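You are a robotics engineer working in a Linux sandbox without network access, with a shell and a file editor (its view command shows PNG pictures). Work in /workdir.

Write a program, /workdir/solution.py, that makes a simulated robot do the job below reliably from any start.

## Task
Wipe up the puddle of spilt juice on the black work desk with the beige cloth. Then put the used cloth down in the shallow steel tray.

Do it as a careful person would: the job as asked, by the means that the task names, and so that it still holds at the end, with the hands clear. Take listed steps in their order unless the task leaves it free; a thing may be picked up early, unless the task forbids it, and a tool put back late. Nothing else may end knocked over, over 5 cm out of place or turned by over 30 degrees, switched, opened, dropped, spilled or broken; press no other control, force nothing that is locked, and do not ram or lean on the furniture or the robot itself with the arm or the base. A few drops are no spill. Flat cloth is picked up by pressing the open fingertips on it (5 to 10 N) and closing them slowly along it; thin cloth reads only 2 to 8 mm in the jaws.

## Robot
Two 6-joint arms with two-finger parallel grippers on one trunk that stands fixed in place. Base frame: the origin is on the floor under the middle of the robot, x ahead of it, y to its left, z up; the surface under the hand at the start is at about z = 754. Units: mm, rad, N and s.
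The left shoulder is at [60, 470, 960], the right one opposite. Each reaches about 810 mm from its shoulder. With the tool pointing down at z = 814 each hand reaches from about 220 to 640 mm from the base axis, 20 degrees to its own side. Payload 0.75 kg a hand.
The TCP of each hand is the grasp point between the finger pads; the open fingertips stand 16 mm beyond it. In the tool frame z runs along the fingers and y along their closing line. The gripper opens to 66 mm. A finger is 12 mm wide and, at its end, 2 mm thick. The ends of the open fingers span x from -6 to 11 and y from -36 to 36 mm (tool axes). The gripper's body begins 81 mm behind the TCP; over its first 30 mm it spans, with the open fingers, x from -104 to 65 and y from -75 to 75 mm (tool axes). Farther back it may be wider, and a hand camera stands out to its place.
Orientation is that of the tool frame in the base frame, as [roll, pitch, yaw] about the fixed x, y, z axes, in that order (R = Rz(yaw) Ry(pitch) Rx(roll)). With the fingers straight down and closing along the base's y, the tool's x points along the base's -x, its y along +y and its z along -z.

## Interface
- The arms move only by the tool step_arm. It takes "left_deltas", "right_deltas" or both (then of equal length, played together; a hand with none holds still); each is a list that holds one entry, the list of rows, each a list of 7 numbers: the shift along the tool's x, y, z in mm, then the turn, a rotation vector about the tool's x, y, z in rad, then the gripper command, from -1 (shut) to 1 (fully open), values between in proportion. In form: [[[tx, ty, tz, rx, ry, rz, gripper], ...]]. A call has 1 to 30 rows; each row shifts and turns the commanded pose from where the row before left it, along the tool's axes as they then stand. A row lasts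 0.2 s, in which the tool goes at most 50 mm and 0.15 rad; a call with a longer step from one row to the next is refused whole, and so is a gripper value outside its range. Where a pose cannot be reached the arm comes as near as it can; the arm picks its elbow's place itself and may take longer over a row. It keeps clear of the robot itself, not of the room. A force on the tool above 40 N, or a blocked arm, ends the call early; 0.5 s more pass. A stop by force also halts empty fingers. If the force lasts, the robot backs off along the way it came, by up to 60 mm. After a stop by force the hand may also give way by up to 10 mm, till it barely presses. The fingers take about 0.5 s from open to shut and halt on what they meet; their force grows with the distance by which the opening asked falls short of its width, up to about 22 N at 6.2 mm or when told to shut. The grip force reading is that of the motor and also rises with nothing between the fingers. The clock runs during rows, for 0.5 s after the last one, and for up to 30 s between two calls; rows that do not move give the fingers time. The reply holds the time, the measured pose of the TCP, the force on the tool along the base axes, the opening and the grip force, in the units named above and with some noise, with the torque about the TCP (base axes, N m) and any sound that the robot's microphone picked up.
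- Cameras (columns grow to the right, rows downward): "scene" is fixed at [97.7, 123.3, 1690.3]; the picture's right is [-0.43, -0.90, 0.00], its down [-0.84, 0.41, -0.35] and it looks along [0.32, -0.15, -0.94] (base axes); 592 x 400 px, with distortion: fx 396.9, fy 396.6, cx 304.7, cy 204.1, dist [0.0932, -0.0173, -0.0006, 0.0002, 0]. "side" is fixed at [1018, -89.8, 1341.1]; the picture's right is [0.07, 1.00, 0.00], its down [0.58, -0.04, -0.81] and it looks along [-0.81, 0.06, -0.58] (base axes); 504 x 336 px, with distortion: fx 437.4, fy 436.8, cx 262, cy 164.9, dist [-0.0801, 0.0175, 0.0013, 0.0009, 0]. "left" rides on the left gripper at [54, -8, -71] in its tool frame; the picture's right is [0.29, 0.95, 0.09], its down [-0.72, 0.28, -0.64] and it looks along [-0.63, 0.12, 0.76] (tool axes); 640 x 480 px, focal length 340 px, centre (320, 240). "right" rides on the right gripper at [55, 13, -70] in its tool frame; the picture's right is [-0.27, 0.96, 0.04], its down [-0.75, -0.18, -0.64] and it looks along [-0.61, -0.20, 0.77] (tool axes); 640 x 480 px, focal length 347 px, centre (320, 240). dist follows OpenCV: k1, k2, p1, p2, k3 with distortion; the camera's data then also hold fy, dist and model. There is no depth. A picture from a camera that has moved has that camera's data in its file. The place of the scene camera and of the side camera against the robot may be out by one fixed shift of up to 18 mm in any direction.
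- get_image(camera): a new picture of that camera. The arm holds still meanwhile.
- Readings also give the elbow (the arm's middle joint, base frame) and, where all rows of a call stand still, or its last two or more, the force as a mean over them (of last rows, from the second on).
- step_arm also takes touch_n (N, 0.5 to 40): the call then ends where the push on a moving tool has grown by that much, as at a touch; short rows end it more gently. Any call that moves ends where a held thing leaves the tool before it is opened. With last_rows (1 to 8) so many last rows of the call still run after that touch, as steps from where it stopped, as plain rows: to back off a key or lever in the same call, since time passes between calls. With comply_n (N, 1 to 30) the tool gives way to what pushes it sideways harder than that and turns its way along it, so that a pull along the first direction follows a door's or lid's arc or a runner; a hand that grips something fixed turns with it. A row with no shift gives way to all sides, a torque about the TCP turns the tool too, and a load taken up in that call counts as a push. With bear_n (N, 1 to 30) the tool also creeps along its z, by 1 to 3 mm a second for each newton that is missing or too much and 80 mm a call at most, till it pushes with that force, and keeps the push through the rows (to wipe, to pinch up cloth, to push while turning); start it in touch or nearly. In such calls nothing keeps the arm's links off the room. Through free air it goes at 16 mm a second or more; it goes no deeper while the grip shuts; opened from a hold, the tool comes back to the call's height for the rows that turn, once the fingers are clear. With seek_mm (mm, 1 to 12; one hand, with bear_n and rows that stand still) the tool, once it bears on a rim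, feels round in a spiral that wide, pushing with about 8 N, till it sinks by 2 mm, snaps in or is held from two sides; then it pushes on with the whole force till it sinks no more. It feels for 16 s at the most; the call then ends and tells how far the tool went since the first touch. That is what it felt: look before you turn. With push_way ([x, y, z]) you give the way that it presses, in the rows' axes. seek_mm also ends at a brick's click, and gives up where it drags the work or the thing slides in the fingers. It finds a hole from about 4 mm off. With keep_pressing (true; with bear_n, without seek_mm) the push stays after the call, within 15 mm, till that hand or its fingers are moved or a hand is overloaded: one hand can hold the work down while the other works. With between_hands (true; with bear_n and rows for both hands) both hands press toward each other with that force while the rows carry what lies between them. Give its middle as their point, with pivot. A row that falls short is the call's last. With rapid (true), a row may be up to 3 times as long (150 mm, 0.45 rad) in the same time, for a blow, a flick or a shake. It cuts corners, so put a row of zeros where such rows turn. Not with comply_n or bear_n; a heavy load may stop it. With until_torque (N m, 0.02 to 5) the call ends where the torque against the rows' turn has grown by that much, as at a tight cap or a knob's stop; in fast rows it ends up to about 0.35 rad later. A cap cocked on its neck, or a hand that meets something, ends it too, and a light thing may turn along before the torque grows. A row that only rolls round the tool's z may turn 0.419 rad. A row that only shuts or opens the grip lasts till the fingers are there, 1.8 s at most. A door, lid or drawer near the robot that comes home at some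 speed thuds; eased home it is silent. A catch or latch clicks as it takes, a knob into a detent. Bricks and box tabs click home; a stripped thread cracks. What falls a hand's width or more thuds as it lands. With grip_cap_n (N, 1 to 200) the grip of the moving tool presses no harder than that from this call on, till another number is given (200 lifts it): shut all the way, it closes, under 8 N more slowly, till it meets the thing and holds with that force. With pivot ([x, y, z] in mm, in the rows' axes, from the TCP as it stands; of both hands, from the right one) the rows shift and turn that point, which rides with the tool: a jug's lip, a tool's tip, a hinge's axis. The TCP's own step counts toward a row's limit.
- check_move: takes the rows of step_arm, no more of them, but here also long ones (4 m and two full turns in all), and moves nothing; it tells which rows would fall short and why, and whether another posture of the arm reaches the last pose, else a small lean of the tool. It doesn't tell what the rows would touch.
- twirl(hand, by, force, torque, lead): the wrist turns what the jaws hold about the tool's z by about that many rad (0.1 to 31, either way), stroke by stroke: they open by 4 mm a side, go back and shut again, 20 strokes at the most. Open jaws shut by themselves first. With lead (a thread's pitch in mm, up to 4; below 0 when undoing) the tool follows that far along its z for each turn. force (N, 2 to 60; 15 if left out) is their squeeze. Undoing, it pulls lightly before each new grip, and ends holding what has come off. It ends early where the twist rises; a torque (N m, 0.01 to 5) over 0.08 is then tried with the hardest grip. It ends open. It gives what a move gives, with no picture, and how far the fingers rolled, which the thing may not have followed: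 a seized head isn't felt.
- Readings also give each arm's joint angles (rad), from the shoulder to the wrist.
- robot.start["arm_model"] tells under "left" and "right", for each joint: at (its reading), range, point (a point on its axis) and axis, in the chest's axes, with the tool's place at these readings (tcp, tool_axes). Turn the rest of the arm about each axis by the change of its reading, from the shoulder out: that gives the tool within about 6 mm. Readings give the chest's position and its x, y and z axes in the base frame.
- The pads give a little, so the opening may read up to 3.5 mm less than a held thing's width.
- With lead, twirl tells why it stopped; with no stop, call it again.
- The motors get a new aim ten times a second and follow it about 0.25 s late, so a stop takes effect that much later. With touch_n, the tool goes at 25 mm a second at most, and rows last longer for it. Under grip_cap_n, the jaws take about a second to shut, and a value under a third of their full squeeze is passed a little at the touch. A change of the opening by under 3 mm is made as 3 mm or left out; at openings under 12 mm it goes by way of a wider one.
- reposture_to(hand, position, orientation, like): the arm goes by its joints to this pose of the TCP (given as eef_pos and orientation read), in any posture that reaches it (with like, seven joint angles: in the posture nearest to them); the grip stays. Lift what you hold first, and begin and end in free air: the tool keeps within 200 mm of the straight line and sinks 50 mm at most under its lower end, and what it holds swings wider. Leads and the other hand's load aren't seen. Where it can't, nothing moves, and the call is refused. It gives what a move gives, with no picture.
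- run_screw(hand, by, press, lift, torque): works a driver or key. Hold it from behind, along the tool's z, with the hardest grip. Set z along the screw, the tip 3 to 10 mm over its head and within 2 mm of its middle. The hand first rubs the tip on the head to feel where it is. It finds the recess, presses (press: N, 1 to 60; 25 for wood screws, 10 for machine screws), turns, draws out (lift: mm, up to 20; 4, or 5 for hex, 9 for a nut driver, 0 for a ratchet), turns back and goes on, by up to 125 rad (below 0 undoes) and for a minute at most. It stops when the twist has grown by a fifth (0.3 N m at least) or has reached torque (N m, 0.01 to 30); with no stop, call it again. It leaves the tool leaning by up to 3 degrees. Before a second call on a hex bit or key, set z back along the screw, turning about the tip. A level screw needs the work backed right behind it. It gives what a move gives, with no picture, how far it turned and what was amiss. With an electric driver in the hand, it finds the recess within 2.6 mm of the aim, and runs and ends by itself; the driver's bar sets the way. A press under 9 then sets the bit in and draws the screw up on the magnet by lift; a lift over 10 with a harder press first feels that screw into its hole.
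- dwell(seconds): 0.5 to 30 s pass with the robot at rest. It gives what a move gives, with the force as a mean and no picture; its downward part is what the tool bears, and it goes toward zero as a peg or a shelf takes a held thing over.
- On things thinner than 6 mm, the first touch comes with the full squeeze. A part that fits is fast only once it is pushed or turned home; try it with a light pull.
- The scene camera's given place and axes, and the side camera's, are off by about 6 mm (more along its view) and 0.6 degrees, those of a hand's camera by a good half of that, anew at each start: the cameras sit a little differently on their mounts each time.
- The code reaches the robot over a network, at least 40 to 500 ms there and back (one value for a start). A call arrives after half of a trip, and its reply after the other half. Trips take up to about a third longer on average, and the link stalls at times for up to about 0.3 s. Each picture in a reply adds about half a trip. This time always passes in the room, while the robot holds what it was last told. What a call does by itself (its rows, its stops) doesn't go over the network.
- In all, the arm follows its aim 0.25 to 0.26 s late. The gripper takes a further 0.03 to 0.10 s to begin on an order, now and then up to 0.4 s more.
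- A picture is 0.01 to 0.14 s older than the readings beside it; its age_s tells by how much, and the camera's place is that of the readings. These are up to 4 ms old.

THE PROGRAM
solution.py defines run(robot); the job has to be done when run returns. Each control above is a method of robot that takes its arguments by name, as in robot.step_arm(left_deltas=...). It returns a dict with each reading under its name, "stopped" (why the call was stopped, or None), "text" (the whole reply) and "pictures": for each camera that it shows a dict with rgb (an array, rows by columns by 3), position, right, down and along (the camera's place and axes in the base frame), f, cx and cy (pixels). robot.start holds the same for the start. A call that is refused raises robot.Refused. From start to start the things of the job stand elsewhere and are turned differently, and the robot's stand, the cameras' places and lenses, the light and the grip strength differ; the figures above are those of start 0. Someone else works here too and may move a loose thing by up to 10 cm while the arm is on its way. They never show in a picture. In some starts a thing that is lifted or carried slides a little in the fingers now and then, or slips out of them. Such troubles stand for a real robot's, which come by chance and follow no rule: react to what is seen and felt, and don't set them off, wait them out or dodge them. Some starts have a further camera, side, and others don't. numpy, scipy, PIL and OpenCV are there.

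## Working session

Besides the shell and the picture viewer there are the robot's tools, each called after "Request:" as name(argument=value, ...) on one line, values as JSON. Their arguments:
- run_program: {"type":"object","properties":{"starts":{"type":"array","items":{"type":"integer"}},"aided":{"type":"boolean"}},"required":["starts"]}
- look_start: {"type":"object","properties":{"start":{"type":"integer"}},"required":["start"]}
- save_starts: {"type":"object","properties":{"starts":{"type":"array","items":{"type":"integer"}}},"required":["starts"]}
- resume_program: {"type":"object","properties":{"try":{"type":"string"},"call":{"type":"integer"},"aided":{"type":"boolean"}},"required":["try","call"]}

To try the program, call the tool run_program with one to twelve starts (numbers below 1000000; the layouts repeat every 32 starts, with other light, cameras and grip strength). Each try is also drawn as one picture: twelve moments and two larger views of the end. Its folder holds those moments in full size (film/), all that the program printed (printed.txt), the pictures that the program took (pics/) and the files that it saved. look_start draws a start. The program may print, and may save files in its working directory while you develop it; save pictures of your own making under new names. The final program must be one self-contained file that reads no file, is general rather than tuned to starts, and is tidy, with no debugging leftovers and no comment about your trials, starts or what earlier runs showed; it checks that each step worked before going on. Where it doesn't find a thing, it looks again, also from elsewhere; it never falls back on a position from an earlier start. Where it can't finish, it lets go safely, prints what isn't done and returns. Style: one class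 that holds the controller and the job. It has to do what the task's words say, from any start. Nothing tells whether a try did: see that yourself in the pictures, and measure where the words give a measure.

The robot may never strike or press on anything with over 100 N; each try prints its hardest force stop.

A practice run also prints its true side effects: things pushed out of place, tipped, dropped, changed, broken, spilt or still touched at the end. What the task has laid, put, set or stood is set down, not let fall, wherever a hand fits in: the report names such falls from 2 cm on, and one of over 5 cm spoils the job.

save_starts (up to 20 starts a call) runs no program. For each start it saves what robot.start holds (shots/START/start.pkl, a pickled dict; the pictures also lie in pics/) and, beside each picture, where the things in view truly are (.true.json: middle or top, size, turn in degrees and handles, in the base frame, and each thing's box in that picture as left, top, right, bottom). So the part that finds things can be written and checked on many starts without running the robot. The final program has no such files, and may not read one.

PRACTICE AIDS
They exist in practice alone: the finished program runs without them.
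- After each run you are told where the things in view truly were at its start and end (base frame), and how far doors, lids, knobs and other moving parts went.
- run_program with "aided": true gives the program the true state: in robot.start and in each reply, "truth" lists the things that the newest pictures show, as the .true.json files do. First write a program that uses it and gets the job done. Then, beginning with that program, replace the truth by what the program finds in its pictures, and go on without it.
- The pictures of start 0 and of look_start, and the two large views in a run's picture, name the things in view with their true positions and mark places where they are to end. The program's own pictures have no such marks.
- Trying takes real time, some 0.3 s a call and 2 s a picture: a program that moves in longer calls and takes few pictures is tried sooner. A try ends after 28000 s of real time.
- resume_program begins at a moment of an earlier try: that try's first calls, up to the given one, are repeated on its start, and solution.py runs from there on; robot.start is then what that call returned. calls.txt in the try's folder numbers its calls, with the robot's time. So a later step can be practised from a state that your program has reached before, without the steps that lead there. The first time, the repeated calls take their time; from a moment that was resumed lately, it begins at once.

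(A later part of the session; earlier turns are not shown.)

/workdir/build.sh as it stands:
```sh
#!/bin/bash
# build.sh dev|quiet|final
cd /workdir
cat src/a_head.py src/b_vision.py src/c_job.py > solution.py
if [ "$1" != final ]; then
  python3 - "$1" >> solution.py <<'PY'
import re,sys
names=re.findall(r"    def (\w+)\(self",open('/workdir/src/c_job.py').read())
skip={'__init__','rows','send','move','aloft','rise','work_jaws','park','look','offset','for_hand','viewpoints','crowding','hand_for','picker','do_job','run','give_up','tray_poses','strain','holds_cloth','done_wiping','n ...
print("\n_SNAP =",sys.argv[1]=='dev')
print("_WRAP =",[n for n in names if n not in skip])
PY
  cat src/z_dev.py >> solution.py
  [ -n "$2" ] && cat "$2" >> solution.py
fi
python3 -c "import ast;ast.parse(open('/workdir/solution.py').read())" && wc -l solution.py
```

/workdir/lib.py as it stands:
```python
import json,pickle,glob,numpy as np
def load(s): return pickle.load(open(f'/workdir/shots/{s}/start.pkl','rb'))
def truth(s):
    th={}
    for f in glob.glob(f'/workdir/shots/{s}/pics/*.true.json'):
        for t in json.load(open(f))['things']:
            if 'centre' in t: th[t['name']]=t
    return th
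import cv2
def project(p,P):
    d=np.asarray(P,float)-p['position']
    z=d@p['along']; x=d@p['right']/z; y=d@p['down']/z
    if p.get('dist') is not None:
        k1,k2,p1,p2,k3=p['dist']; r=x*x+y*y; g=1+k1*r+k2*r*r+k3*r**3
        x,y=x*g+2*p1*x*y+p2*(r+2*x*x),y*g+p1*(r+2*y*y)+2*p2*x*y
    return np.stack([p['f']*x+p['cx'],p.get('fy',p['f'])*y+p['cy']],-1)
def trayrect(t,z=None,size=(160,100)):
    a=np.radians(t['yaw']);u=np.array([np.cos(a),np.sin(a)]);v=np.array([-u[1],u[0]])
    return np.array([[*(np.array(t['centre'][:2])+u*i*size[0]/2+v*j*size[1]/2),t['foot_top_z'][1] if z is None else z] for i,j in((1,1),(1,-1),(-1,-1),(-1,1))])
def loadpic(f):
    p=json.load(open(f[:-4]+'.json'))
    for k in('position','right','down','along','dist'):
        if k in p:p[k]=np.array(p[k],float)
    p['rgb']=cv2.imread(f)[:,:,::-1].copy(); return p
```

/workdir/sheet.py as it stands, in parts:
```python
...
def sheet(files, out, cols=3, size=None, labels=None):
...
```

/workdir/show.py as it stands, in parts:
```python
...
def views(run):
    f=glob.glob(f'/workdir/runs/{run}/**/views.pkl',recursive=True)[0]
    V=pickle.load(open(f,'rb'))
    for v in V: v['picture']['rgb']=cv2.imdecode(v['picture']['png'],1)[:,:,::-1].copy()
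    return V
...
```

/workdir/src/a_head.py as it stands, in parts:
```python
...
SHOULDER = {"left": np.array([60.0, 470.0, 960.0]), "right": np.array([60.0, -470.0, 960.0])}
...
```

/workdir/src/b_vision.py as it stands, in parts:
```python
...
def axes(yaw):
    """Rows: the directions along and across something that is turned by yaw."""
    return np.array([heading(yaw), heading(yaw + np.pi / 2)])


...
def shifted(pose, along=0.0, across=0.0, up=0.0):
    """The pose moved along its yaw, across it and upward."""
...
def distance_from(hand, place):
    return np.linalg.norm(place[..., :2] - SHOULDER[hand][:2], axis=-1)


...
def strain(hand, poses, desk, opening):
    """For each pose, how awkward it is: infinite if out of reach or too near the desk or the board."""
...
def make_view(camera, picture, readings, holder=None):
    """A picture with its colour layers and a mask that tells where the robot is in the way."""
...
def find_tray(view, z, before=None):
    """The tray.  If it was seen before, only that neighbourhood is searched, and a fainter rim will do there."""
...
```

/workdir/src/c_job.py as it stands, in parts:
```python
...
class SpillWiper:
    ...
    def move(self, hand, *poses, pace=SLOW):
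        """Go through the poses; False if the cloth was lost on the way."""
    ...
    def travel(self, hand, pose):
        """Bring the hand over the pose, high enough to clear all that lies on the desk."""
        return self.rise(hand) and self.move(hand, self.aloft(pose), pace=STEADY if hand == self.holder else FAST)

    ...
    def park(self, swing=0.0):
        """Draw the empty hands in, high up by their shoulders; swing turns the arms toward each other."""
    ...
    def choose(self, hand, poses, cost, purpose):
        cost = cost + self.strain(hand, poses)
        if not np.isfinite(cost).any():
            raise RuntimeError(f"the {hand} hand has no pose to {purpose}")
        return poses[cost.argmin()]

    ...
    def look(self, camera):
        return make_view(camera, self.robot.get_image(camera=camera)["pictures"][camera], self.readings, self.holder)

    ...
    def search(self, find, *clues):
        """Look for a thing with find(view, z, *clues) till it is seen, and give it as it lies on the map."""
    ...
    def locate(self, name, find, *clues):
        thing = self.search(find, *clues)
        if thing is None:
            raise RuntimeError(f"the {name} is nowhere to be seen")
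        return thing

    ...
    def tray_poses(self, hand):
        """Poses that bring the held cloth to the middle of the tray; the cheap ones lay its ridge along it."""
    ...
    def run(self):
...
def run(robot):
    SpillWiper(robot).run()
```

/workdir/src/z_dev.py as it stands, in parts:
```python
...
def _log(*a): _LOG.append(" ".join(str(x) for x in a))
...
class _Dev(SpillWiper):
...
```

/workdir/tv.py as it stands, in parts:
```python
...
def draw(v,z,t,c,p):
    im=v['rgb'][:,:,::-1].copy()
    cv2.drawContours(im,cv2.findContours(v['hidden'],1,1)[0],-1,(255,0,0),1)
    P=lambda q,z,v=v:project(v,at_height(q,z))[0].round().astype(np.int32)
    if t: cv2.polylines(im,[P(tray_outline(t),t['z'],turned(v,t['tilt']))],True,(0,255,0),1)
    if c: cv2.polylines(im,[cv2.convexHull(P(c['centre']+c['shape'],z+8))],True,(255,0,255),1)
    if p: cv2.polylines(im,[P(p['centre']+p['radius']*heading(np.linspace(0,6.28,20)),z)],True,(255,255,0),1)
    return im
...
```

```bash
cd /workdir && cat t6.py | cut -c1-260; python3 t6.py $(ls runs | grep -E '^011') 2>&1 | cut -c1-220 | head -30; for s in 1 125; do f=$(find runs/011_start$s -name log.txt); head -16 $f | cut -c1-230; grep -A14 '^put_in_tray' $f | tail -16 | cut -c1-230; done
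```

```text
import sys,re
from show import views
exec(open('tv.py').read().split("if __name__")[0])
ims=[];labs=[]
_rl=rim_line
def rim_line(view,tray,axis,sign,reach,o):
    r=_rl(view,tray,axis,sign,reach,o)
    L.append((reach,r));return r
for run in sys.argv[1:]:
    V=[v for v in views(run) if re.search('(left|right)_survey',v['tag'])][0]
    v=make_view(V['camera'],V['picture'],V['readings']);L=[]
    fit_tray(v,750.,V['tray']['centre'],V['tray']['yaw'],.014);L0=L[:];t=find_tray(v,750.,V['tray']);L=L0
    T=V['truth'].get('steel tool tray')
    print(run,[None if r is None else round(float(r[1]),1) for a,r in L[-4:]],t and round(t['score'],2),t and T and ((t['centre']-T['centre'][:2]).round(),round(t['z']-T['foot_top_z'][1])))
    im=draw(v,750.,t,None,None)
    for i,(a,r) in enumerate(L):
        if r: cv2.line(im,*map(tuple,r[0].astype(int).tolist()),[(0,0,255),(0,255,255),(255,0,255)][min(i//4,2)],1)
    ims.append(im);labs.append(run)
sheet(ims,'view/a.png',4 if len(ims)>4 else 2,(440,330) if len(ims)>4 else (640,480),labs)
011_start1 [None, 1.2, 1.4, 0.8] 1.5 (array([ -7., -34.]), 20)
011_start114 [1.2, None, 1.6, 1.5] 1.57 (array([-5.,  7.]), -3)
011_start117 [1.0, None, 1.5, 1.2] 1.52 (array([-2.,  2.]), 2)
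011_start125 [0.9, None, 0.8, 0.4] 1.48 (array([  1., -19.]), 1)
011_start135 [0.8, None, 1.2, 1.2] 1.56 (array([ 4., -3.]), -5)
011_start2 [1.0, None, 1.4, 1.3] 1.55 (array([ 0., -3.]), -3)
011_start22 [0.9, None, 1.4, 1.0] 1.53 (array([2., 1.]), -3)
011_start30 [None, 0.9, 1.1, 1.1] 1.53 (array([ 5., -2.]), 3)
011_start5 [None, 1.3, 1.4, 0.7] 1.87 (array([3., 2.]), 2)
011_start6 [None, 0.9, 1.3, 1.4] 1.55 (array([3., 5.]), -3)
011_start9 [0.9, None, 1.2, 1.1] 1.57 (array([-4., -4.]), -2)
survey t=0.0 cpu=0.3
    #1 t=3.9 l [282.8, 469.9, 1016.0] [0.0, -1.0, -1.0] e=[2.8, -0.1, -4.0] F=[12.3, -1.5, 2.2] w=66.0
    #1 t=3.9 r [282.6, -468.1, 1018.3] [0.0, 0.0, -0.0] e=[2.6, 1.9, -1.7] F=[12.1, 1.8, 3.0] w=66.0
    #2 look scene cloth=[558.0, -273.0, 758.0] top=773.0 c=[[634, -347, 760], [648, -196, 760], [485, -198, 759], [472, -335, 757]] open=0.26
  locate tray <f> -> {'centre': [268.72, -12.96], 'yaw': -1.62, 'z': 767.0, 'tilt': [-0.0, -0.0, 0.0], 'score': 1.39}
    #3 look scene cloth=[558.0, -273.0, 758.0] top=773.0 c=[[634, -347, 760], [648, -196, 760], [485, -198, 759], [472, -335, 757]] open=0.26
  locate cloth <f> {'centre': [268.72, -12.96], 'yaw': -1.62, 'z': 767.0, 'tilt': [-0.0, -0.0, 0.0], 'score': 1.39} -> {'centre': [564.55, -268.51], 'width': 150.0, 'yaw': 3.14, 'score': 2.48}
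    #4 look scene cloth=[558.0, -273.0, 758.0] top=773.0 c=[[634, -347, 760], [648, -196, 760], [485, -198, 759], [472, -335, 757]] open=0.26
  locate puddle <f> [416.63, -140.73] -> {'centre': [357.88, -161.98], 'radius': 34.32, 'score': 3.37}
    #5 look scene cloth=[558.0, -273.0, 758.0] top=773.0 c=[[634, -347, 760], [648, -196, 760], [485, -198, 759], [472, -335, 757]] open=0.26
  choose right <(16800, 6)> <(16800,)> look -> [267.01, -44.91, 855.0, 1.52, -0.0, 0.0]
    #6 t=10.4 r [270.2, -48.7, 895.8] [86.0, -0.0, -0.0] e=[3.2, -3.8, 0.8] F=[-8.5, -16.2, -2.5] w=66.0
    #7 t=11.4 r [271.2, -44.7, 885.5] [87.0, -1.0, -0.0] e=[4.2, 0.2, 5.5] F=[1.9, 3.0, 5.9] w=66.0
    #8 t=12.9 r [267.0, -44.8, 854.5] [87.0, -0.0, -0.0] e=[4.2, 0.3, 5.0] F=[2.2, 5.0, 6.4] w=66.0
    #9 look right cloth=[558.0, -273.0, 758.0] top=773.0 c=[[634, -347, 760], [648, -196, 760], [485, -198, 759], [472, -335, 757]] open=0.26  tray=[262.0, -15.0, 761.0] yaw=87.0
  inspect tray right [268.72, -12.96] <(16800, 6)> <(16800,)> <f> {'centre': [268.72, -12.96], 'yaw': -1.62, 'z': 767.0, 'tilt': [-0.0, -0.0, 0.0], 'score': 1.39} -> {'centre': [254.64, -48.6], 'yaw': -1.64, 'z': 789.84, 'tilt': [
put_in_tray t=151.1 cpu=7.3
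  choose right <(189, 6)> <(189,)> stand aside -> [331.97, -265.96, 898.0, 2.17, 0.0, 0.02]
    #93 t=153.6 r [333.3, -268.3, 907.1] [124.0, -2.0, 0.0] e=[1.3, -2.3, 9.1] F=[-8.9, -7.6, -2.9] w=10.8
    #94 look scene cloth=[332.0, -265.0, 879.0] top=923.0 c=[[401, -313, 883], [327, -188, 842], [271, -227, 868], [340, -350, 868]] open=0.12  tray=[262.0, -15.0, 761.0] yaw=87.0
  locate tray <f> {'centre': [268.81, -12.91], 'yaw': -1.63, 'z': 767.0, 'tilt': [-0.0, -0.0, 0.0], 'score': 1.78} -> {'centre': [268.68, -12.94], 'yaw': -1.63, 'z': 767.0, 'tilt': [-0.0, -0.0, 0.0], 'score': 1.77}
    #95 look scene cloth=[332.0, -265.0, 879.0] top=923.0 c=[[401, -313, 883], [326, -188, 842], [271, -227, 869], [340, -350, 868]] open=0.12  tray=[262.0, -15.0, 761.0] yaw=87.0
  choose right <(16800, 6)> <(16800,)> reach the tray -> [256.06, -38.57, 791.0, 1.52, -0.0, 0.0]
    #96 t=158.2 r [260.6, -40.7, 906.5] [88.0, -2.0, 0.0] e=[4.5, -2.1, 8.5] F=[-6.4, -16.5, -2.9] w=10.8
    #97 look side cloth=[256.0, -36.0, 878.0] top=921.0 c=[[295, 31, 841], [228, 31, 869], [212, -107, 866], [282, -115, 879]] open=0.12  tray=[262.0, -15.0, 761.0] yaw=87.0
    #98 look right cloth=[256.0, -36.0, 878.0] top=921.0 c=[[295, 31, 841], [228, 31, 869], [211, -107, 866], [282, -115, 879]] open=0.12  tray=[262.0, -15.0, 761.0] yaw=87.0
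    #99 look scene cloth=[256.0, -36.0, 878.0] top=921.0 c=[[295, 31, 841], [228, 31, 869], [211, -107, 866], [282, -115, 879]] open=0.12  tray=[262.0, -15.0, 761.0] yaw=87.0
    #100 look scene cloth=[256.0, -36.0, 878.0] top=921.0 c=[[295, 31, 841], [228, 31, 869], [211, -107, 866], [282, -115, 879]] open=0.12  tray=[262.0, -15.0, 761.0] yaw=87.0
  tray_moved -> False
    #101 t=161.7 r [262.5, -35.4, 829.3] [87.0, -3.0, 1.0] e=[6.4, 3.2, 13.3] F=[0.9, 3.7, 5.9] w=10.8
    #102 t=163.3 r [258.9, -37.1, 791.8] [87.0, -0.0, 0.0] e=[9.3, 4.6, 14.1] F=[0.6, 5.3, 5.4] w=10.8
survey t=0.0 cpu=0.3
    #1 t=4.1 l [282.6, 469.7, 1017.8] [0.0, -1.0, -0.0] e=[2.6, -0.3, -2.2] F=[11.3, -1.2, 3.7] w=66.0
    #1 t=4.1 r [280.0, -469.6, 1018.2] [-0.0, 0.0, -1.0] e=[0.0, 0.4, -1.8] F=[11.9, 0.8, 4.1] w=66.0
    #2 look scene cloth=[552.0, -906.0, 765.0] top=781.0 c=[[549, -1012, 767], [670, -921, 767], [558, -802, 766], [448, -885, 764]] open=0.26
  locate tray <f> -> {'centre': [753.59, -509.43], 'yaw': -1.49, 'z': 767.0, 'tilt': [-0.0, -0.0, 0.0], 'score': 1.45}
    #3 look scene cloth=[552.0, -906.0, 765.0] top=781.0 c=[[549, -1012, 767], [670, -921, 767], [558, -802, 766], [448, -885, 764]] open=0.26
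  locate cloth <f> {'centre': [753.59, -509.43], 'yaw': -1.49, 'z': 767.0, 'tilt': [-0.0, -0.0, 0.0], 'score': 1.45} -> {'centre': [551.59, -891.97], 'width': 152.4, 'yaw': 2.29, 'score': 2.39}
    #4 look scene cloth=[552.0, -906.0, 765.0] top=781.0 c=[[549, -1012, 767], [670, -921, 767], [558, -802, 766], [448, -885, 764]] open=0.26
  locate puddle <f> [652.59, -700.7] -> {'centre': [492.59, -664.45], 'radius': 33.0, 'score': 3.05}
    #5 look scene cloth=[552.0, -906.0, 765.0] top=781.0 c=[[549, -1012, 767], [670, -921, 767], [558, -802, 766], [448, -885, 764]] open=0.26
  choose right <(16800, 6)> <(16800,)> look -> [730.22, -475.42, 849.67, -1.39, 0.56, 0.18]
    #6 t=10.6 r [727.6, -475.1, 894.3] [-79.0, 32.0, 10.0] e=[-2.6, 0.3, -0.7] F=[-26.7, -1.0, -1.0] w=66.0
    #7 t=11.8 r [731.4, -475.9, 880.2] [-80.0, 32.0, 10.0] e=[1.2, -0.5, 5.5] F=[4.3, -0.3, 5.8] w=66.0
    #8 t=13.5 r [731.0, -475.3, 849.0] [-80.0, 32.0, 10.0] e=[2.0, -0.4, 4.9] F=[4.8, -0.7, 6.4] w=66.0
    #9 look right cloth=[552.0, -906.0, 765.0] top=781.0 c=[[549, -1012, 767], [670, -921, 767], [558, -802, 766], [448, -885, 764]] open=0.26  tray=[750.0, -527.0, 768.0] yaw=-85.0
  inspect tray right [753.59, -509.43] <(16800, 6)> <(16800,)> <f> {'centre': [753.59, -509.43], 'yaw': -1.49, 'z': 767.0, 'tilt': [-0.0, -0.0, 0.0], 'score': 1.45} -> {'centre': [750.72, -546.44], 'yaw': -1.45, 'z': 777.76, 'tilt
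--
put_in_tray t=137.3 cpu=8.6
  choose right <(189, 6)> <(189,)> stand aside -> [544.09, -595.12, 903.7, -1.73, 0.0, 0.3]
    #79 t=141.9 r [546.4, -592.8, 886.7] [-99.0, -2.0, 17.0] e=[2.3, 2.3, -17.0] F=[21.0, -3.4, -3.3] w=7.5
    #80 look scene cloth=[547.0, -585.0, 849.0] top=899.0 c=[[571, -656, 862], [580, -513, 852], [525, -505, 817], [505, -650, 807]] open=0.14  tray=[750.0, -527.0, 768.0] yaw=-85.0
  locate tray <f> {'centre': [753.64, -509.44], 'yaw': -1.49, 'z': 767.0, 'tilt': [-0.0, -0.0, 0.0], 'score': 1.87} -> {'centre': [753.88, -509.36], 'yaw': -1.48, 'z': 767.0, 'tilt': [-0.0, 0.0, 0.0], 'score': 1.85}
    #81 look scene cloth=[547.0, -585.0, 849.0] top=899.0 c=[[571, -656, 862], [607, -560, 826], [525, -505, 817], [505, -650, 807]] open=0.14  tray=[750.0, -527.0, 768.0] yaw=-85.0
  choose right <(16800, 6)> <(16800,)> reach the tray -> [734.41, -546.4, 806.86, -1.58, 0.64, 0.36]
    #82 t=146.3 r [732.2, -546.0, 901.2] [-91.0, 36.0, 20.0] e=[-2.2, 0.4, -2.5] F=[-26.2, -0.7, 0.8] w=7.5
    #83 look side cloth=[744.0, -531.0, 865.0] top=914.0 c=[[793, -587, 858], [790, -480, 852], [707, -462, 835], [723, -598, 884]] open=0.13  tray=[750.0, -527.0, 768.0] yaw=-85.0
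    #84 look right cloth=[743.0, -531.0, 865.0] top=914.0 c=[[790, -588, 856], [791, -481, 852], [707, -461, 835], [722, -598, 884]] open=0.13  tray=[750.0, -527.0, 768.0] yaw=-85.0
    #85 look scene cloth=[744.0, -531.0, 865.0] top=914.0 c=[[791, -588, 857], [791, -480, 852], [707, -461, 835], [723, -598, 884]] open=0.13  tray=[750.0, -527.0, 768.0] yaw=-85.0
    #86 look scene cloth=[744.0, -531.0, 865.0] top=914.0 c=[[792, -588, 857], [791, -480, 852], [707, -461, 835], [723, -598, 884]] open=0.13  tray=[750.0, -527.0, 768.0] yaw=-85.0
  tray_moved -> True
  worth_a_look {'centre': [753.88, -509.36], 'yaw': -1.48, 'z': 767.0, 'tilt': [-0.0, 0.0, 0.0], 'score': 1.85} -> False
  FAULT place
```

View /workdir/view/a.png

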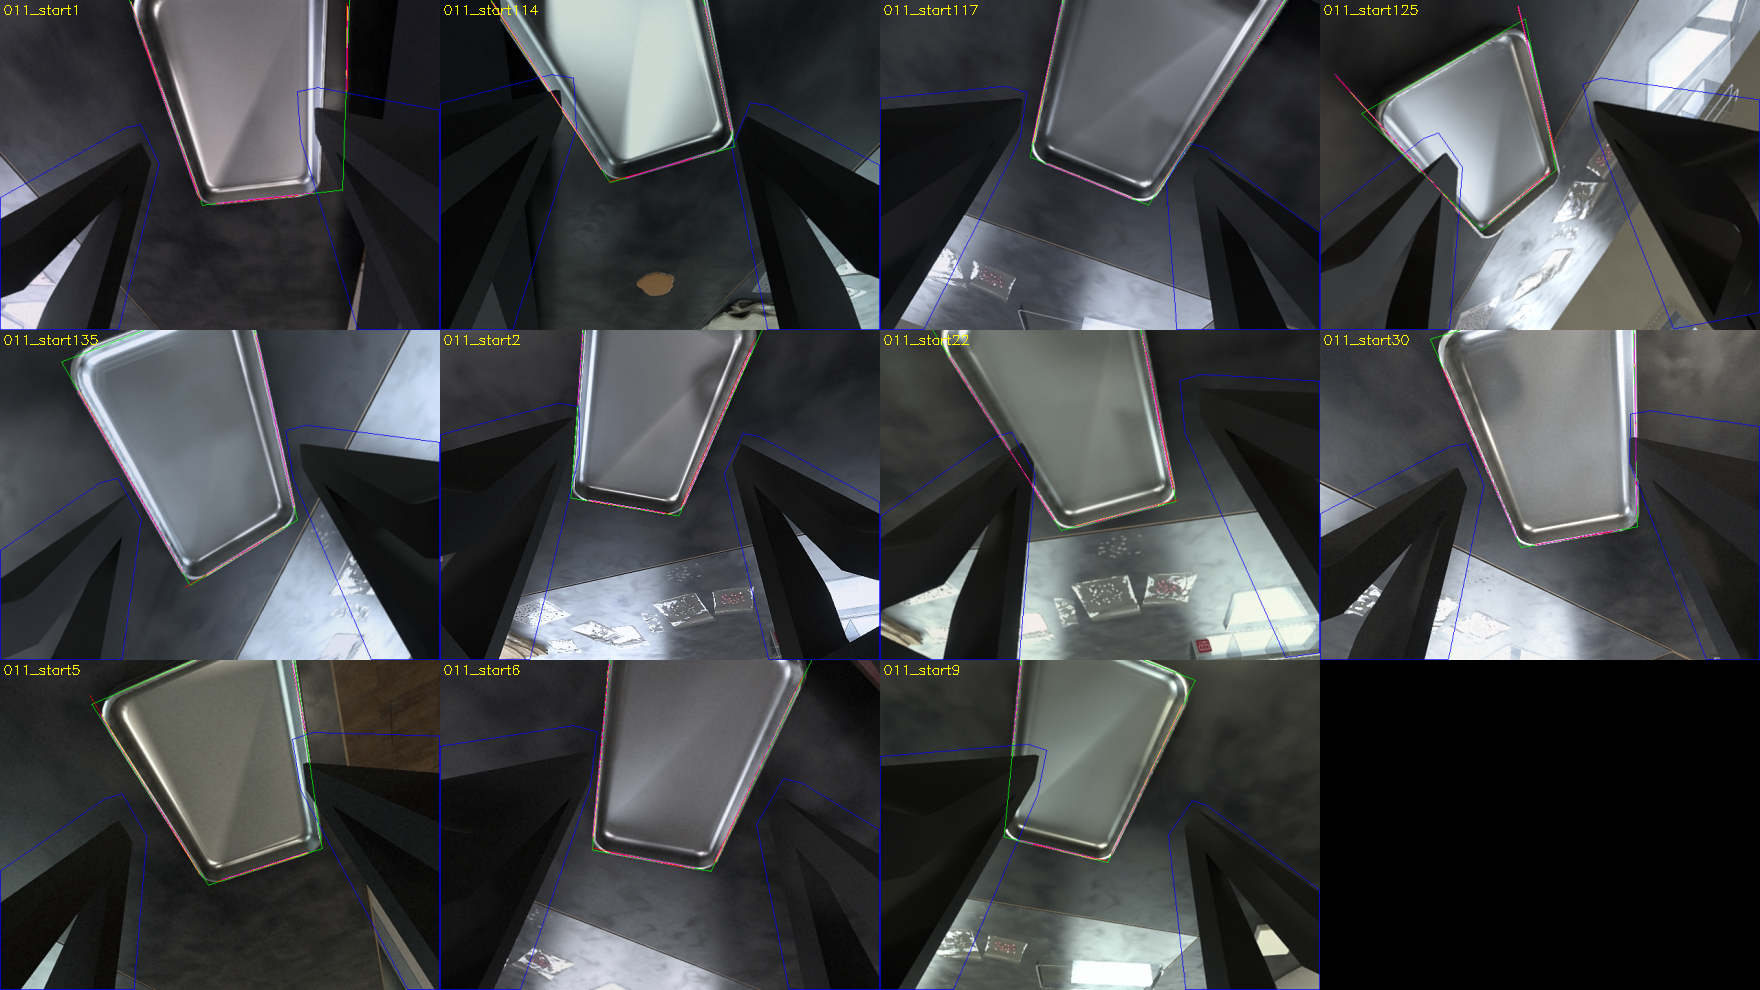

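```bash
cd /workdir && cat > /tmp/exp.py <<'E'

def _do_job(self):
    self.tray = self.locate("tray", find_tray)
    hand = min(SHOULDER, key=lambda h: distance_from(h, self.tray["centre"]))
    poses, cost = self.tray_poses(hand)
    self.stack.append("exp")
    for back, up in ((-60, 110), (-75, 75), (-55, 50), (-32, 50)):
        P = shifted(poses, back, up=up)
        if not np.isfinite(self.strain(hand, P)).any(): _log("none", back, up); continue
        pose = self.choose(hand, P, cost, "look")
        if up == 110: self.travel(hand, pose)
        self.move(hand, pose)
        self.look(hand)
    self.park()
_Dev.do_job = _do_job
E
./build.sh quiet /tmp/exp.py; cat mock.py | head -50 | cut -c1-200; python3 - <<'E'
import os,numpy as np
from lib import *
o=[]
for s in sorted(int(s) for s in os.listdir('shots')):
    th=truth(s)
    if 'steel tool tray' in th:
        t=th['steel tool tray'];o.append((s,round(t['centre'][0]),round(t['centre'][1]),round((t['yaw']+90)%180-90)))
print(o)
E
```

```text
1159 solution.py
"""Dry run of the motion logic on a saved start: ideal arms, start pictures only."""
import sys,os,numpy as np,time
from lib import load,truth
from scipy.spatial.transform import Rotation as R
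def mock(s,verbose):
    G={};exec(open('/workdir/solution.py').read(),G)
    G['find_stain']=lambda v,z,p,b:{'centre':p['centre'],'radius':0.}
    fp=G['find_puddle'];G['find_puddle']=lambda v,z,n:dict(centre=n) if v['on_hand'] else fp(v,z,n)
    G['cloth_slide']=lambda *a:np.zeros(2);G['tray_moved']=lambda *a:False
    G['find_cloth_near']=lambda v,z,t,p:dict(centre=p,shape=np.zeros((1,2)),width=95.,yaw=0.)
    ft=G['find_tray'];G['find_tray']=lambda v,z,b=None:dict(b) if b else ft(v,z)
    class Mock:
        class Refused(Exception):pass
        def __init__(m):
            m.start=load(s);m.l={k:v for k,v in m.start.items() if k not in('pictures','arm_model')}
            m.p={h:np.array(m.l[h+'_eef_pos'],float) for h in('left','right')};m.R={h:R.from_euler('xyz',m.l[h+'_orientation']) for h in m.p}
        def step_arm(m,**kw):
            l=dict(m.l)
            for h in m.p:
                if h+'_deltas' not in kw: continue
                rows=kw[h+'_deltas'][0];assert 1<=len(rows)<=30
                for r in rows:
                    assert np.linalg.norm(r[:3])<=50 and np.linalg.norm(r[3:6])<=.15 and abs(r[6])<=1,r
                    m.p[h]=m.p[h]+m.R[h].apply(r[:3]);m.R[h]=m.R[h]*R.from_rotvec(r[3:6])
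                p=m.p[h].copy();p[2]=max(p[2],772)
                l[h+'_eef_pos']=list(p);l[h+'_orientation']=list(m.R[h].as_euler('xyz'));l[h+'_wrist_force']=[0,0,round(float(p[2]-m.p[h][2]),1)];l[h+'_grip_width']=max(10,33*(1+r[6]))
            l['t']=round(l['t']+.2*len(rows)+.6,1);l['stopped']=None;l['text']='';m.l=l;return l
        def get_image(m,camera): return {'pictures':{camera:m.start['pictures'][camera]}}
    os.makedirs('/tmp/mock',exist_ok=True);os.chdir('/tmp/mock');t=time.process_time();print('==',s);G['run'](Mock())
    for l in G['_LOG']:
        if verbose>1 or (verbose and 'choose' in l): print(l[:220])
    print('cpu',round(time.process_time()-t,1))
for s in sys.argv[2:]: mock(int(s),int(sys.argv[1]))
[(0, 398, 236, -84), (1, 262, -15, 87), (2, 325, 196, -33), (3, 646, -241, -80), (4, 345, 179, -20), (5, 343, 57, 44), (6, 282, 261, 27), (7, 308, 264, -38), (9, 310, 257, -8), (10, 402, 140, -70), (11, 378, 109, -27), (12, 293, 66, 49), (13, 432, 159, -3), (14, 523, -770, 65), (15, 468, 216, -87), (16, 284, 104, 51), (17, 370, 100, -40), (18, 291, 215, -57), (19, 440, 233, 62), (20, 486, 29, 25), (21, 246, 343, 3), (23, 457, 284, -42), (24, 308, 114, -87), (25, 466, 96, 9), (26, 327, 172, -78), (27, 287, 288, 21), (28, 310, 200, 84), (29, 450, 150, -40), (30, 454, -657, 7), (31, 315, 120, 73), (32, 398, 236, -84), (33, 262, -15, 87), (34, 325, 196, -33), (35, 381, 178, -35), (37, 252, 287, 89), (40, 401, 152, 4), (46, 354, 177, -25), (72, 401, 152, 4), (100, 345, 179, -20), (101, 252, 287, 89), (102, 282, 261, 27), (103, 308, 264, -38), (104, 401, 152, 4), (105, 310, 257, -8), (106, 402, 140, -70), (107, 378, 109, -27), (108, 293, 66, 49), (109, 432, 159, -3), (110, 354, 177, -25), (111, 468, 216, -87), (112, 284, 104, 51), (113, 370, 100, -40), (114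, 241, 216, -57), (115, 440, 233, 62), (116, 341, 165, 70), (117, 246, 343, 3), (118, 398, 168, 11), (119, 457, 284, -42), (120, 308, 114, -87), (121, 466, 96, 9), (123, 287, 288, 21), (124, 310, 200, 84), (126, 345, 122, 52), (127, 315, 120, 73), (128, 398, 236, -84), (129, 262, -15, 87), (130, 325, 196, -33), (131, 381, 178, -35), (132, 345, 179, -20), (134, 282, 261, 27), (135, 700, -462, -83), (137, 310, 257, -8), (139, 378, 109, -27)]
```

Request:
run_program(starts=[1,125,117,135,37,129,114,3,9,22,101,120], aided=true)

```text
start 1: the program ran to its end; ended at 21 s after 13 calls; force stops 0; side effects: none; picture: runs/012_start1/film.png
truly, at the start (base frame, mm): beige cloth middle [558.0, -273.0, 758.0], its own corners [[648.0, -196.0, 760.0], [641.0, -210.0, 763.0], [638.0, -235.0, 767.0], [645.0, -195.0, 756.0]], 26% lying open; steel tool tray top [262.0, -15.0, 755.0], turned 87.0 degrees; steel tool tray middle [262.0, -15.0, 761.0], turned 87.0 degrees; nail sticker sheet middle [523.0, -128.0, 753.0], its own corners [[499.0, -172.0, 752.0], [560.0, -164.0, 752.0], [548.0, -83.0, 752.0], [487.0, -91.0, 752.0]], 100% lying open; black bead pouch middle [615.0, -69.0, 759.0]; silver stud pouch middle [611.0, 81.0, 755.0]; empty film wrapper middle [629.0, 22.0, 754.0], its own corners [[592.0, 37.0, 757.0], [591.0, 15.0, 752.0], [665.0, 6.0, 757.0], [668.0, 28.0, 753.0]], 87% lying open; pink bead pouch middle [609.0, 157.0, 755.0]; pearl bead pouch middle [658.0, -44.0, 755.0]; gold stud pouch middle [643.0, -159.0, 756.0]
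truly, at the end (base frame, mm): beige cloth middle [558.0, -273.0, 758.0], its own corners [[648.0, -196.0, 760.0], [641.0, -210.0, 763.0], [638.0, -235.0, 767.0], [645.0, -195.0, 756.0]], 26% lying open; steel tool tray top [262.0, -15.0, 755.0], turned 87.0 degrees; practice tile middle [518.0, 572.0, 757.0], turned -9.0 degrees; nail lamp middle [552.0, 733.0, 797.0], turned -93.0 degrees
Not done: wiping up all of the juice.
Not done: putting the cloth in the tray.
t 20.9 steps []

start 125: the program ran to its end; ended at 22 s after 13 calls; force stops 0; side effects: none; picture: runs/012_start125/film.png
truly, at the start (base frame, mm): beige cloth middle [552.0, -906.0, 765.0], its own corners [[670.0, -921.0, 767.0], [654.0, -924.0, 770.0], [634.0, -939.0, 774.0], [668.0, -918.0, 764.0]], 26% lying open; steel tool tray top [750.0, -527.0, 763.0], turned -85.0 degrees
truly, at the end (base frame, mm): beige cloth middle [552.0, -906.0, 765.0], its own corners [[670.0, -921.0, 767.0], [654.0, -924.0, 770.0], [634.0, -939.0, 774.0], [668.0, -918.0, 764.0]], 26% lying open; steel tool tray top [750.0, -527.0, 763.0], turned -85.0 degrees
Not done: wiping up all of the juice.
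Not done: putting the cloth in the tray.
t 21.5 steps []

start 117: the program ran to its end; ended at 15 s after 13 calls; force stops 0; side effects: none; picture: runs/012_start117/film.png
truly, at the start (base frame, mm): beige cloth middle [589.0, -144.0, 757.0], its own corners [[666.0, -54.0, 759.0], [660.0, -68.0, 762.0], [662.0, -93.0, 766.0], [662.0, -53.0, 755.0]], 26% lying open; steel tool tray top [246.0, 343.0, 754.0], turned 3.0 degrees; steel tool tray middle [246.0, 343.0, 760.0], turned 3.0 degrees; silver stud pouch middle [585.0, 214.0, 754.0]; pink bead pouch middle [571.0, 289.0, 754.0]; empty film wrapper middle [612.0, 159.0, 753.0], its own corners [[573.0, 168.0, 756.0], [576.0, 146.0, 751.0], [651.0, 148.0, 756.0], [650.0, 171.0, 752.0]], 87% lying open; nail sticker sheet middle [532.0, -5.0, 752.0], its own corners [[514.0, -54.0, 751.0], [573.0, -36.0, 751.0], [549.0, 43.0, 751.0], [490.0, 25.0, 751.0]], 100% lying open; black bead pouch middle [613.0, 67.0, 758.0]; pearl bead pouch middle [652.0, 98.0, 754.0]; gold stud pouch middle [655.0, -18.0, 755.0]; practice tile middle [332.0, -784.0, 756.0], turned -76.0 degrees; clear box lid middle [606.0, 451.0, 757.0], turned -70.0 degrees
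truly, at the end (base frame, mm): beige cloth middle [589.0, -144.0, 757.0], its own corners [[666.0, -54.0, 759.0], [660.0, -68.0, 762.0], [662.0, -93.0, 766.0], [662.0, -53.0, 755.0]], 26% lying open; steel tool tray top [246.0, 343.0, 754.0], turned 3.0 degrees; steel tool tray middle [246.0, 343.0, 760.0], turned 3.0 degrees; practice tile middle [342.0, 660.0, 756.0], turned 38.0 degrees; practice tile middle [332.0, -784.0, 756.0], turned -76.0 degrees; clear box lid middle [606.0, 451.0, 757.0], turned -70.0 degrees; practice tile middle [258.0, -797.0, 756.0], turned -89.0 degrees; pink bead pouch middle [571.0, 289.0, 754.0]
Not done: wiping up all of the juice.
Not done: putting the cloth in the tray.
t 14.4 steps []

start 135: the program ran to its end; ended at 18 s after 13 calls; force stops 0; side effects: none; picture: runs/012_start135/film.png
truly, at the start (base frame, mm): beige cloth middle [607.0, -922.0, 765.0], its own corners [[725.0, -913.0, 767.0], [711.0, -919.0, 770.0], [695.0, -938.0, 774.0], [723.0, -910.0, 763.0]], 26% lying open; steel tool tray top [700.0, -462.0, 762.0], turned -83.0 degrees; steel tool tray middle [700.0, -462.0, 768.0], turned -83.0 degrees
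truly, at the end (base frame, mm): beige cloth middle [607.0, -922.0, 765.0], its own corners [[725.0, -913.0, 767.0], [711.0, -919.0, 770.0], [695.0, -938.0, 774.0], [723.0, -910.0, 763.0]], 26% lying open; steel tool tray top [700.0, -462.0, 762.0], turned -83.0 degrees
Not done: wiping up all of the juice.
Not done: putting the cloth in the tray.
t 17.5 steps []

start 37: the program ran to its end; ended at 17 s after 13 calls; force stops 0; side effects: none; picture: runs/012_start37/film.png
truly, at the start (base frame, mm): beige cloth middle [615.0, -112.0, 750.0], its own corners [[695.0, -24.0, 752.0], [689.0, -39.0, 755.0], [690.0, -64.0, 759.0], [692.0, -24.0, 748.0]], 26% lying open; steel tool tray top [252.0, 287.0, 747.0], turned 89.0 degrees; steel tool tray middle [252.0, 287.0, 753.0], turned 89.0 degrees; nail sticker sheet middle [563.0, 29.0, 745.0], its own corners [[544.0, -19.0, 744.0], [604.0, -3.0, 744.0], [582.0, 76.0, 744.0], [522.0, 60.0, 744.0]], 100% lying open; gold stud pouch middle [685.0, 12.0, 748.0]; silver stud pouch middle [624.0, 246.0, 747.0]; pink bead pouch middle [613.0, 321.0, 747.0]; black bead pouch middle [647.0, 98.0, 751.0]; empty film wrapper middle [649.0, 190.0, 746.0], its own corners [[611.0, 200.0, 749.0], [612.0, 179.0, 744.0], [687.0, 178.0, 749.0], [687.0, 200.0, 745.0]], 87% lying open; pearl bead pouch middle [687.0, 128.0, 747.0]
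truly, at the end (base frame, mm): beige cloth middle [615.0, -112.0, 750.0], its own corners [[695.0, -24.0, 752.0], [689.0, -39.0, 755.0], [690.0, -64.0, 759.0], [692.0, -24.0, 748.0]], 26% lying open; steel tool tray top [252.0, 287.0, 747.0], turned 89.0 degrees; steel tool tray middle [252.0, 287.0, 753.0], turned 89.0 degrees; practice tile middle [336.0, -743.0, 749.0], turned -78.0 degrees; practice tile middle [261.0, -753.0, 749.0], turned -91.0 degrees; practice tile middle [476.0, 716.0, 749.0], turned -26.0 degrees
Not done: wiping up all of the juice.
Not done: putting the cloth in the tray.
t 16.8 steps []

start 129: the program ran to its end; ended at 18 s after 13 calls; force stops 0; side effects: none; picture: runs/012_start129/film.png
truly, at the start (base frame, mm): beige cloth middle [558.0, -273.0, 749.0], its own corners [[648.0, -196.0, 751.0], [641.0, -210.0, 754.0], [638.0, -235.0, 758.0], [645.0, -195.0, 748.0]], 26% lying open; steel tool tray top [262.0, -15.0, 747.0], turned 87.0 degrees; steel tool tray middle [262.0, -15.0, 752.0], turned 87.0 degrees; nail sticker sheet middle [523.0, -128.0, 744.0], its own corners [[499.0, -172.0, 743.0], [560.0, -164.0, 743.0], [548.0, -83.0, 743.0], [487.0, -91.0, 743.0]], 100% lying open; black bead pouch middle [615.0, -69.0, 750.0]; silver stud pouch middle [611.0, 81.0, 746.0]
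truly, at the end (base frame, mm): beige cloth middle [558.0, -273.0, 749.0], its own corners [[648.0, -196.0, 751.0], [641.0, -210.0, 754.0], [638.0, -235.0, 758.0], [645.0, -195.0, 748.0]], 26% lying open; steel tool tray top [262.0, -15.0, 747.0], turned 87.0 degrees; practice tile middle [518.0, 572.0, 748.0], turned -9.0 degrees
Not done: wiping up all of the juice.
Not done: putting the cloth in the tray.
t 18.2 steps []

start 114: the program ran to its end; ended at 16 s after 13 calls; force stops 0; side effects: none; picture: runs/012_start114/film.png
truly, at the start (base frame, mm): beige cloth middle [537.0, -179.0, 761.0], its own corners [[626.0, -101.0, 763.0], [618.0, -114.0, 766.0], [616.0, -139.0, 770.0], [622.0, -100.0, 760.0]], 26% lying open; steel tool tray top [241.0, 216.0, 759.0], turned -57.0 degrees; steel tool tray middle [241.0, 216.0, 764.0], turned -57.0 degrees; practice tile middle [422.0, 621.0, 760.0], turned -31.0 degrees; practice tile middle [194.0, -778.0, 760.0], turned -84.0 degrees; practice tile middle [119.0, -781.0, 760.0], turned -97.0 degrees; sixty second key middle [476.0, 786.0, 845.0], slid to -0.0 (shut 0.0, open 2.0); gel brush middle [-4.0, -826.0, 760.0], turned -88.0 degrees; gel pot lid middle [218.0, -888.0, 775.0], turned -168.0 degrees; gel pot lid middle [143.0, -890.0, 775.0], turned -160.0 degrees; gel pot middle [218.0, -888.0, 766.0], turned -168.0 degrees; gel pot middle [143.0, -890.0, 766.0], turned -160.0 degrees
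truly, at the end (base frame, mm): beige cloth middle [537.0, -179.0, 761.0], its own corners [[626.0, -101.0, 763.0], [618.0, -114.0, 766.0], [616.0, -139.0, 770.0], [622.0, -100.0, 760.0]], 26% lying open; steel tool tray top [241.0, 216.0, 759.0], turned -57.0 degrees; practice tile middle [422.0, 621.0, 760.0], turned -31.0 degrees; steel tool tray middle [241.0, 216.0, 764.0], turned -57.0 degrees; sixty second key middle [476.0, 786.0, 845.0], slid to -0.0 (shut 0.0, open 2.0); practice tile middle [194.0, -778.0, 760.0], turned -84.0 degrees; practice tile middle [119.0, -781.0, 760.0], turned -97.0 degrees
truly, parts that move: sixty second key slides from 0 (shut) to 2 (open) mm: -0 at the start, -0 to -0 on the way, -0 at the end
Not done: wiping up all of the juice.
Not done: putting the cloth in the tray.
t 16.0 steps []

start 3: the program ran to its end; ended at 19 s after 13 calls; force stops 0; side effects: none; picture: runs/012_start3/film.png
truly, at the start (base frame, mm): beige cloth middle [578.0, -655.0, 765.0], its own corners [[697.0, -655.0, 767.0], [682.0, -660.0, 770.0], [664.0, -678.0, 774.0], [695.0, -652.0, 763.0]], 26% lying open; steel tool tray top [646.0, -241.0, 762.0], turned -80.0 degrees; steel tool tray middle [646.0, -241.0, 768.0], turned -80.0 degrees; nail sticker sheet middle [646.0, -522.0, 759.0], its own corners [[598.0, -540.0, 759.0], [650.0, -573.0, 759.0], [694.0, -504.0, 759.0], [642.0, -471.0, 759.0]], 100% lying open
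truly, at the end (base frame, mm): beige cloth middle [578.0, -655.0, 765.0], its own corners [[697.0, -655.0, 767.0], [682.0, -660.0, 770.0], [664.0, -678.0, 774.0], [695.0, -652.0, 763.0]], 26% lying open; steel tool tray top [646.0, -241.0, 762.0], turned -80.0 degrees; nail sticker sheet middle [646.0, -522.0, 759.0], its own corners [[598.0, -540.0, 759.0], [650.0, -573.0, 759.0], [694.0, -504.0, 759.0], [642.0, -471.0, 759.0]], 100% lying open
Not done: wiping up all of the juice.
Not done: putting the cloth in the tray.
t 18.9 steps []

start 9: the program ran to its end; ended at 17 s after 13 calls; force stops 0; side effects: none; picture: runs/012_start9/film.png
truly, at the start (base frame, mm): beige cloth middle [568.0, -251.0, 750.0], its own corners [[661.0, -178.0, 753.0], [653.0, -191.0, 756.0], [649.0, -215.0, 759.0], [658.0, -177.0, 749.0]], 26% lying open; steel tool tray top [310.0, 257.0, 748.0], turned 172.0 degrees; steel tool tray middle [310.0, 257.0, 754.0], turned 172.0 degrees; nail sticker sheet middle [539.0, -104.0, 745.0], its own corners [[512.0, -148.0, 745.0], [574.0, -142.0, 745.0], [566.0, -60.0, 745.0], [504.0, -66.0, 745.0]], 100% lying open; silver stud pouch middle [635.0, 101.0, 748.0]; gold stud pouch middle [657.0, -140.0, 748.0]; pink bead pouch middle [636.0, 177.0, 748.0]; black bead pouch middle [633.0, -49.0, 752.0]; empty film wrapper middle [650.0, 41.0, 747.0], its own corners [[614.0, 58.0, 749.0], [612.0, 36.0, 745.0], [686.0, 24.0, 750.0], [689.0, 46.0, 745.0]], 87% lying open
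truly, at the end (base frame, mm): beige cloth middle [568.0, -251.0, 750.0], its own corners [[661.0, -178.0, 753.0], [653.0, -191.0, 756.0], [649.0, -215.0, 759.0], [658.0, -177.0, 749.0]], 26% lying open; steel tool tray top [310.0, 257.0, 748.0], turned 172.0 degrees; steel tool tray middle [310.0, 257.0, 754.0], turned 172.0 degrees; practice tile middle [518.0, 557.0, 750.0], turned 22.0 degrees
Not done: wiping up all of the juice.
Not done: putting the cloth in the tray.
t 16.9 steps []

start 22: the program ran to its end; ended at 23 s after 13 calls; force stops 0; side effects: none; picture: runs/012_start22/film.png
truly, at the start (base frame, mm): beige cloth middle [59.0, -1056.0, 764.0], its own corners [[142.0, -1141.0, 766.0], [128.0, -1134.0, 769.0], [103.0, -1133.0, 773.0], [142.0, -1138.0, 762.0]], 26% lying open; steel tool tray top [425.0, -844.0, 761.0], turned -79.0 degrees
truly, at the end (base frame, mm): beige cloth middle [59.0, -1056.0, 764.0], its own corners [[142.0, -1141.0, 766.0], [128.0, -1134.0, 769.0], [103.0, -1133.0, 773.0], [142.0, -1138.0, 762.0]], 26% lying open; steel tool tray top [425.0, -844.0, 761.0], turned -79.0 degrees
Not done: wiping up all of the juice.
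Not done: putting the cloth in the tray.
t 22.6 steps []

start 101: the program ran to its end; ended at 19 s after 13 calls; force stops 0; side effects: none; picture: runs/012_start101/film.png
truly, at the start (base frame, mm): beige cloth middle [615.0, -112.0, 758.0], its own corners [[695.0, -24.0, 761.0], [689.0, -39.0, 763.0], [690.0, -64.0, 767.0], [692.0, -24.0, 757.0]], 26% lying open; steel tool tray top [252.0, 287.0, 756.0], turned 89.0 degrees; steel tool tray middle [252.0, 287.0, 761.0], turned 89.0 degrees; silver stud pouch middle [624.0, 247.0, 756.0]; pink bead pouch middle [613.0, 321.0, 756.0]; nail sticker sheet middle [563.0, 29.0, 753.0], its own corners [[544.0, -19.0, 753.0], [604.0, -3.0, 753.0], [582.0, 76.0, 753.0], [522.0, 60.0, 753.0]], 100% lying open; empty film wrapper middle [649.0, 190.0, 755.0], its own corners [[611.0, 200.0, 757.0], [612.0, 179.0, 753.0], [687.0, 178.0, 757.0], [687.0, 201.0, 753.0]], 87% lying open; black bead pouch middle [647.0, 98.0, 759.0]; pearl bead pouch middle [687.0, 128.0, 756.0]
truly, at the end (base frame, mm): 
Not done: wiping up all of the juice.
Not done: putting the cloth in the tray.
t 19.2 steps []

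start 120: the program ran to its end; ended at 19 s after 13 calls; force stops 0; side effects: none; picture: runs/012_start120/film.png
truly, at the start (base frame, mm): beige cloth middle [645.0, -215.0, 758.0], its own corners [[730.0, -131.0, 760.0], [723.0, -145.0, 763.0], [722.0, -170.0, 767.0], [726.0, -131.0, 756.0]], 26% lying open; steel tool tray top [308.0, 114.0, 755.0], turned -87.0 degrees; steel tool tray middle [308.0, 114.0, 761.0], turned -87.0 degrees; nail sticker sheet middle [600.0, -72.0, 752.0], its own corners [[578.0, -119.0, 752.0], [639.0, -106.0, 752.0], [621.0, -25.0, 752.0], [561.0, -39.0, 752.0]], 100% lying open; silver stud pouch middle [671.0, 143.0, 755.0]; black bead pouch middle [687.0, -7.0, 759.0]; empty film wrapper middle [694.0, 85.0, 754.0], its own corners [[656.0, 97.0, 757.0], [656.0, 75.0, 752.0], [731.0, 71.0, 757.0], [732.0, 94.0, 753.0]], 87% lying open; pink bead pouch middle [664.0, 218.0, 755.0]
truly, at the end (base frame, mm): beige cloth middle [645.0, -215.0, 758.0], its own corners [[730.0, -131.0, 760.0], [723.0, -145.0, 763.0], [722.0, -170.0, 767.0], [726.0, -131.0, 756.0]], 26% lying open; steel tool tray top [308.0, 114.0, 755.0], turned -87.0 degrees; steel tool tray middle [308.0, 114.0, 761.0], turned -87.0 degrees; practice tile middle [388.0, -818.0, 757.0], turned -82.0 degrees
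Not done: wiping up all of the juice.
Not done: putting the cloth in the tray.
t 19.2 steps []
```

```bash
cd /workdir && cat > t16.py <<'E'
import sys,re,os
from show import views
from multiprocessing import Pool
exec(open('tv.py').read().split("if __name__")[0])
cv2.setNumThreads(1)
_rl=rim_line
def rim_line(view,tray,axis,sign,reach,o):
    r=_rl(view,tray,axis,sign,reach,o)
    L.append((reach,r));return r
def one(run):
    global L
    VV=views(run);out=[];txt=run[4:].ljust(9)
    W=[v for v in VV if re.search('(left|right)_exp',v['tag'])] or [v for v in VV if re.search('(left|right)_survey',v['tag'])][:1]
    T=[x['truth']['steel tool tray'] for x in VV if 'steel tool tray' in x['truth']][0]
    for V in W:
        v=make_view(V['camera'],V['picture'],V['readings']);L=[]
        t=find_tray(v,750.,V['tray'])
        txt+=' | '+('none'.ljust(22) if t is None else '%4.2f %4.0f %4.0f z%4.0f t%2.0f'%(t['score'],*(axes(t['yaw'])@(t['centre']-T['centre'][:2])),t['z']-T['foot_top_z'][1],np.degrees(np.linalg.norm(t['tilt']))))
        out.append((draw(v,750.,t,None,None),run[4:]))
    return txt,out
if __name__=='__main__':
    R=Pool(8).map(one,sys.argv[1:])
    for t,o in R: print(t)
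    o=[x for t,o in R for x in o][:48]
    sheet([a for a,b in o],'view/a.png',8 if len(o)>16 else 4,(232,174) if len(o)>16 else (440,330),[b for a,b in o])
E
nproc; OMP_NUM_THREADS=1 python3 t16.py $(ls runs | grep -E '^012')
```

```text
2multiprocessing.pool.RemoteTraceback: 
"""
Traceback (most recent call last):
  File "/workdir/t16.py", line 14, in one
    T=[x['truth']['steel tool tray'] for x in VV if 'steel tool tray' in x['truth']][0]
      ~~~~~~~~~~~~~~~~~~~~~~~~~~~~~~~~~~~~~~~~~~~~~~~~~~~~~~~~~~~~~~~~~~~~~~~~~~~~~~^^^
IndexError: list index out of range
"""

The above exception was the direct cause of the following exception:

Traceback (most recent call last):
  File "/workdir/t16.py", line 22, in <module>
    R=Pool(8).map(one,sys.argv[1:])
IndexError: list index out of range
```

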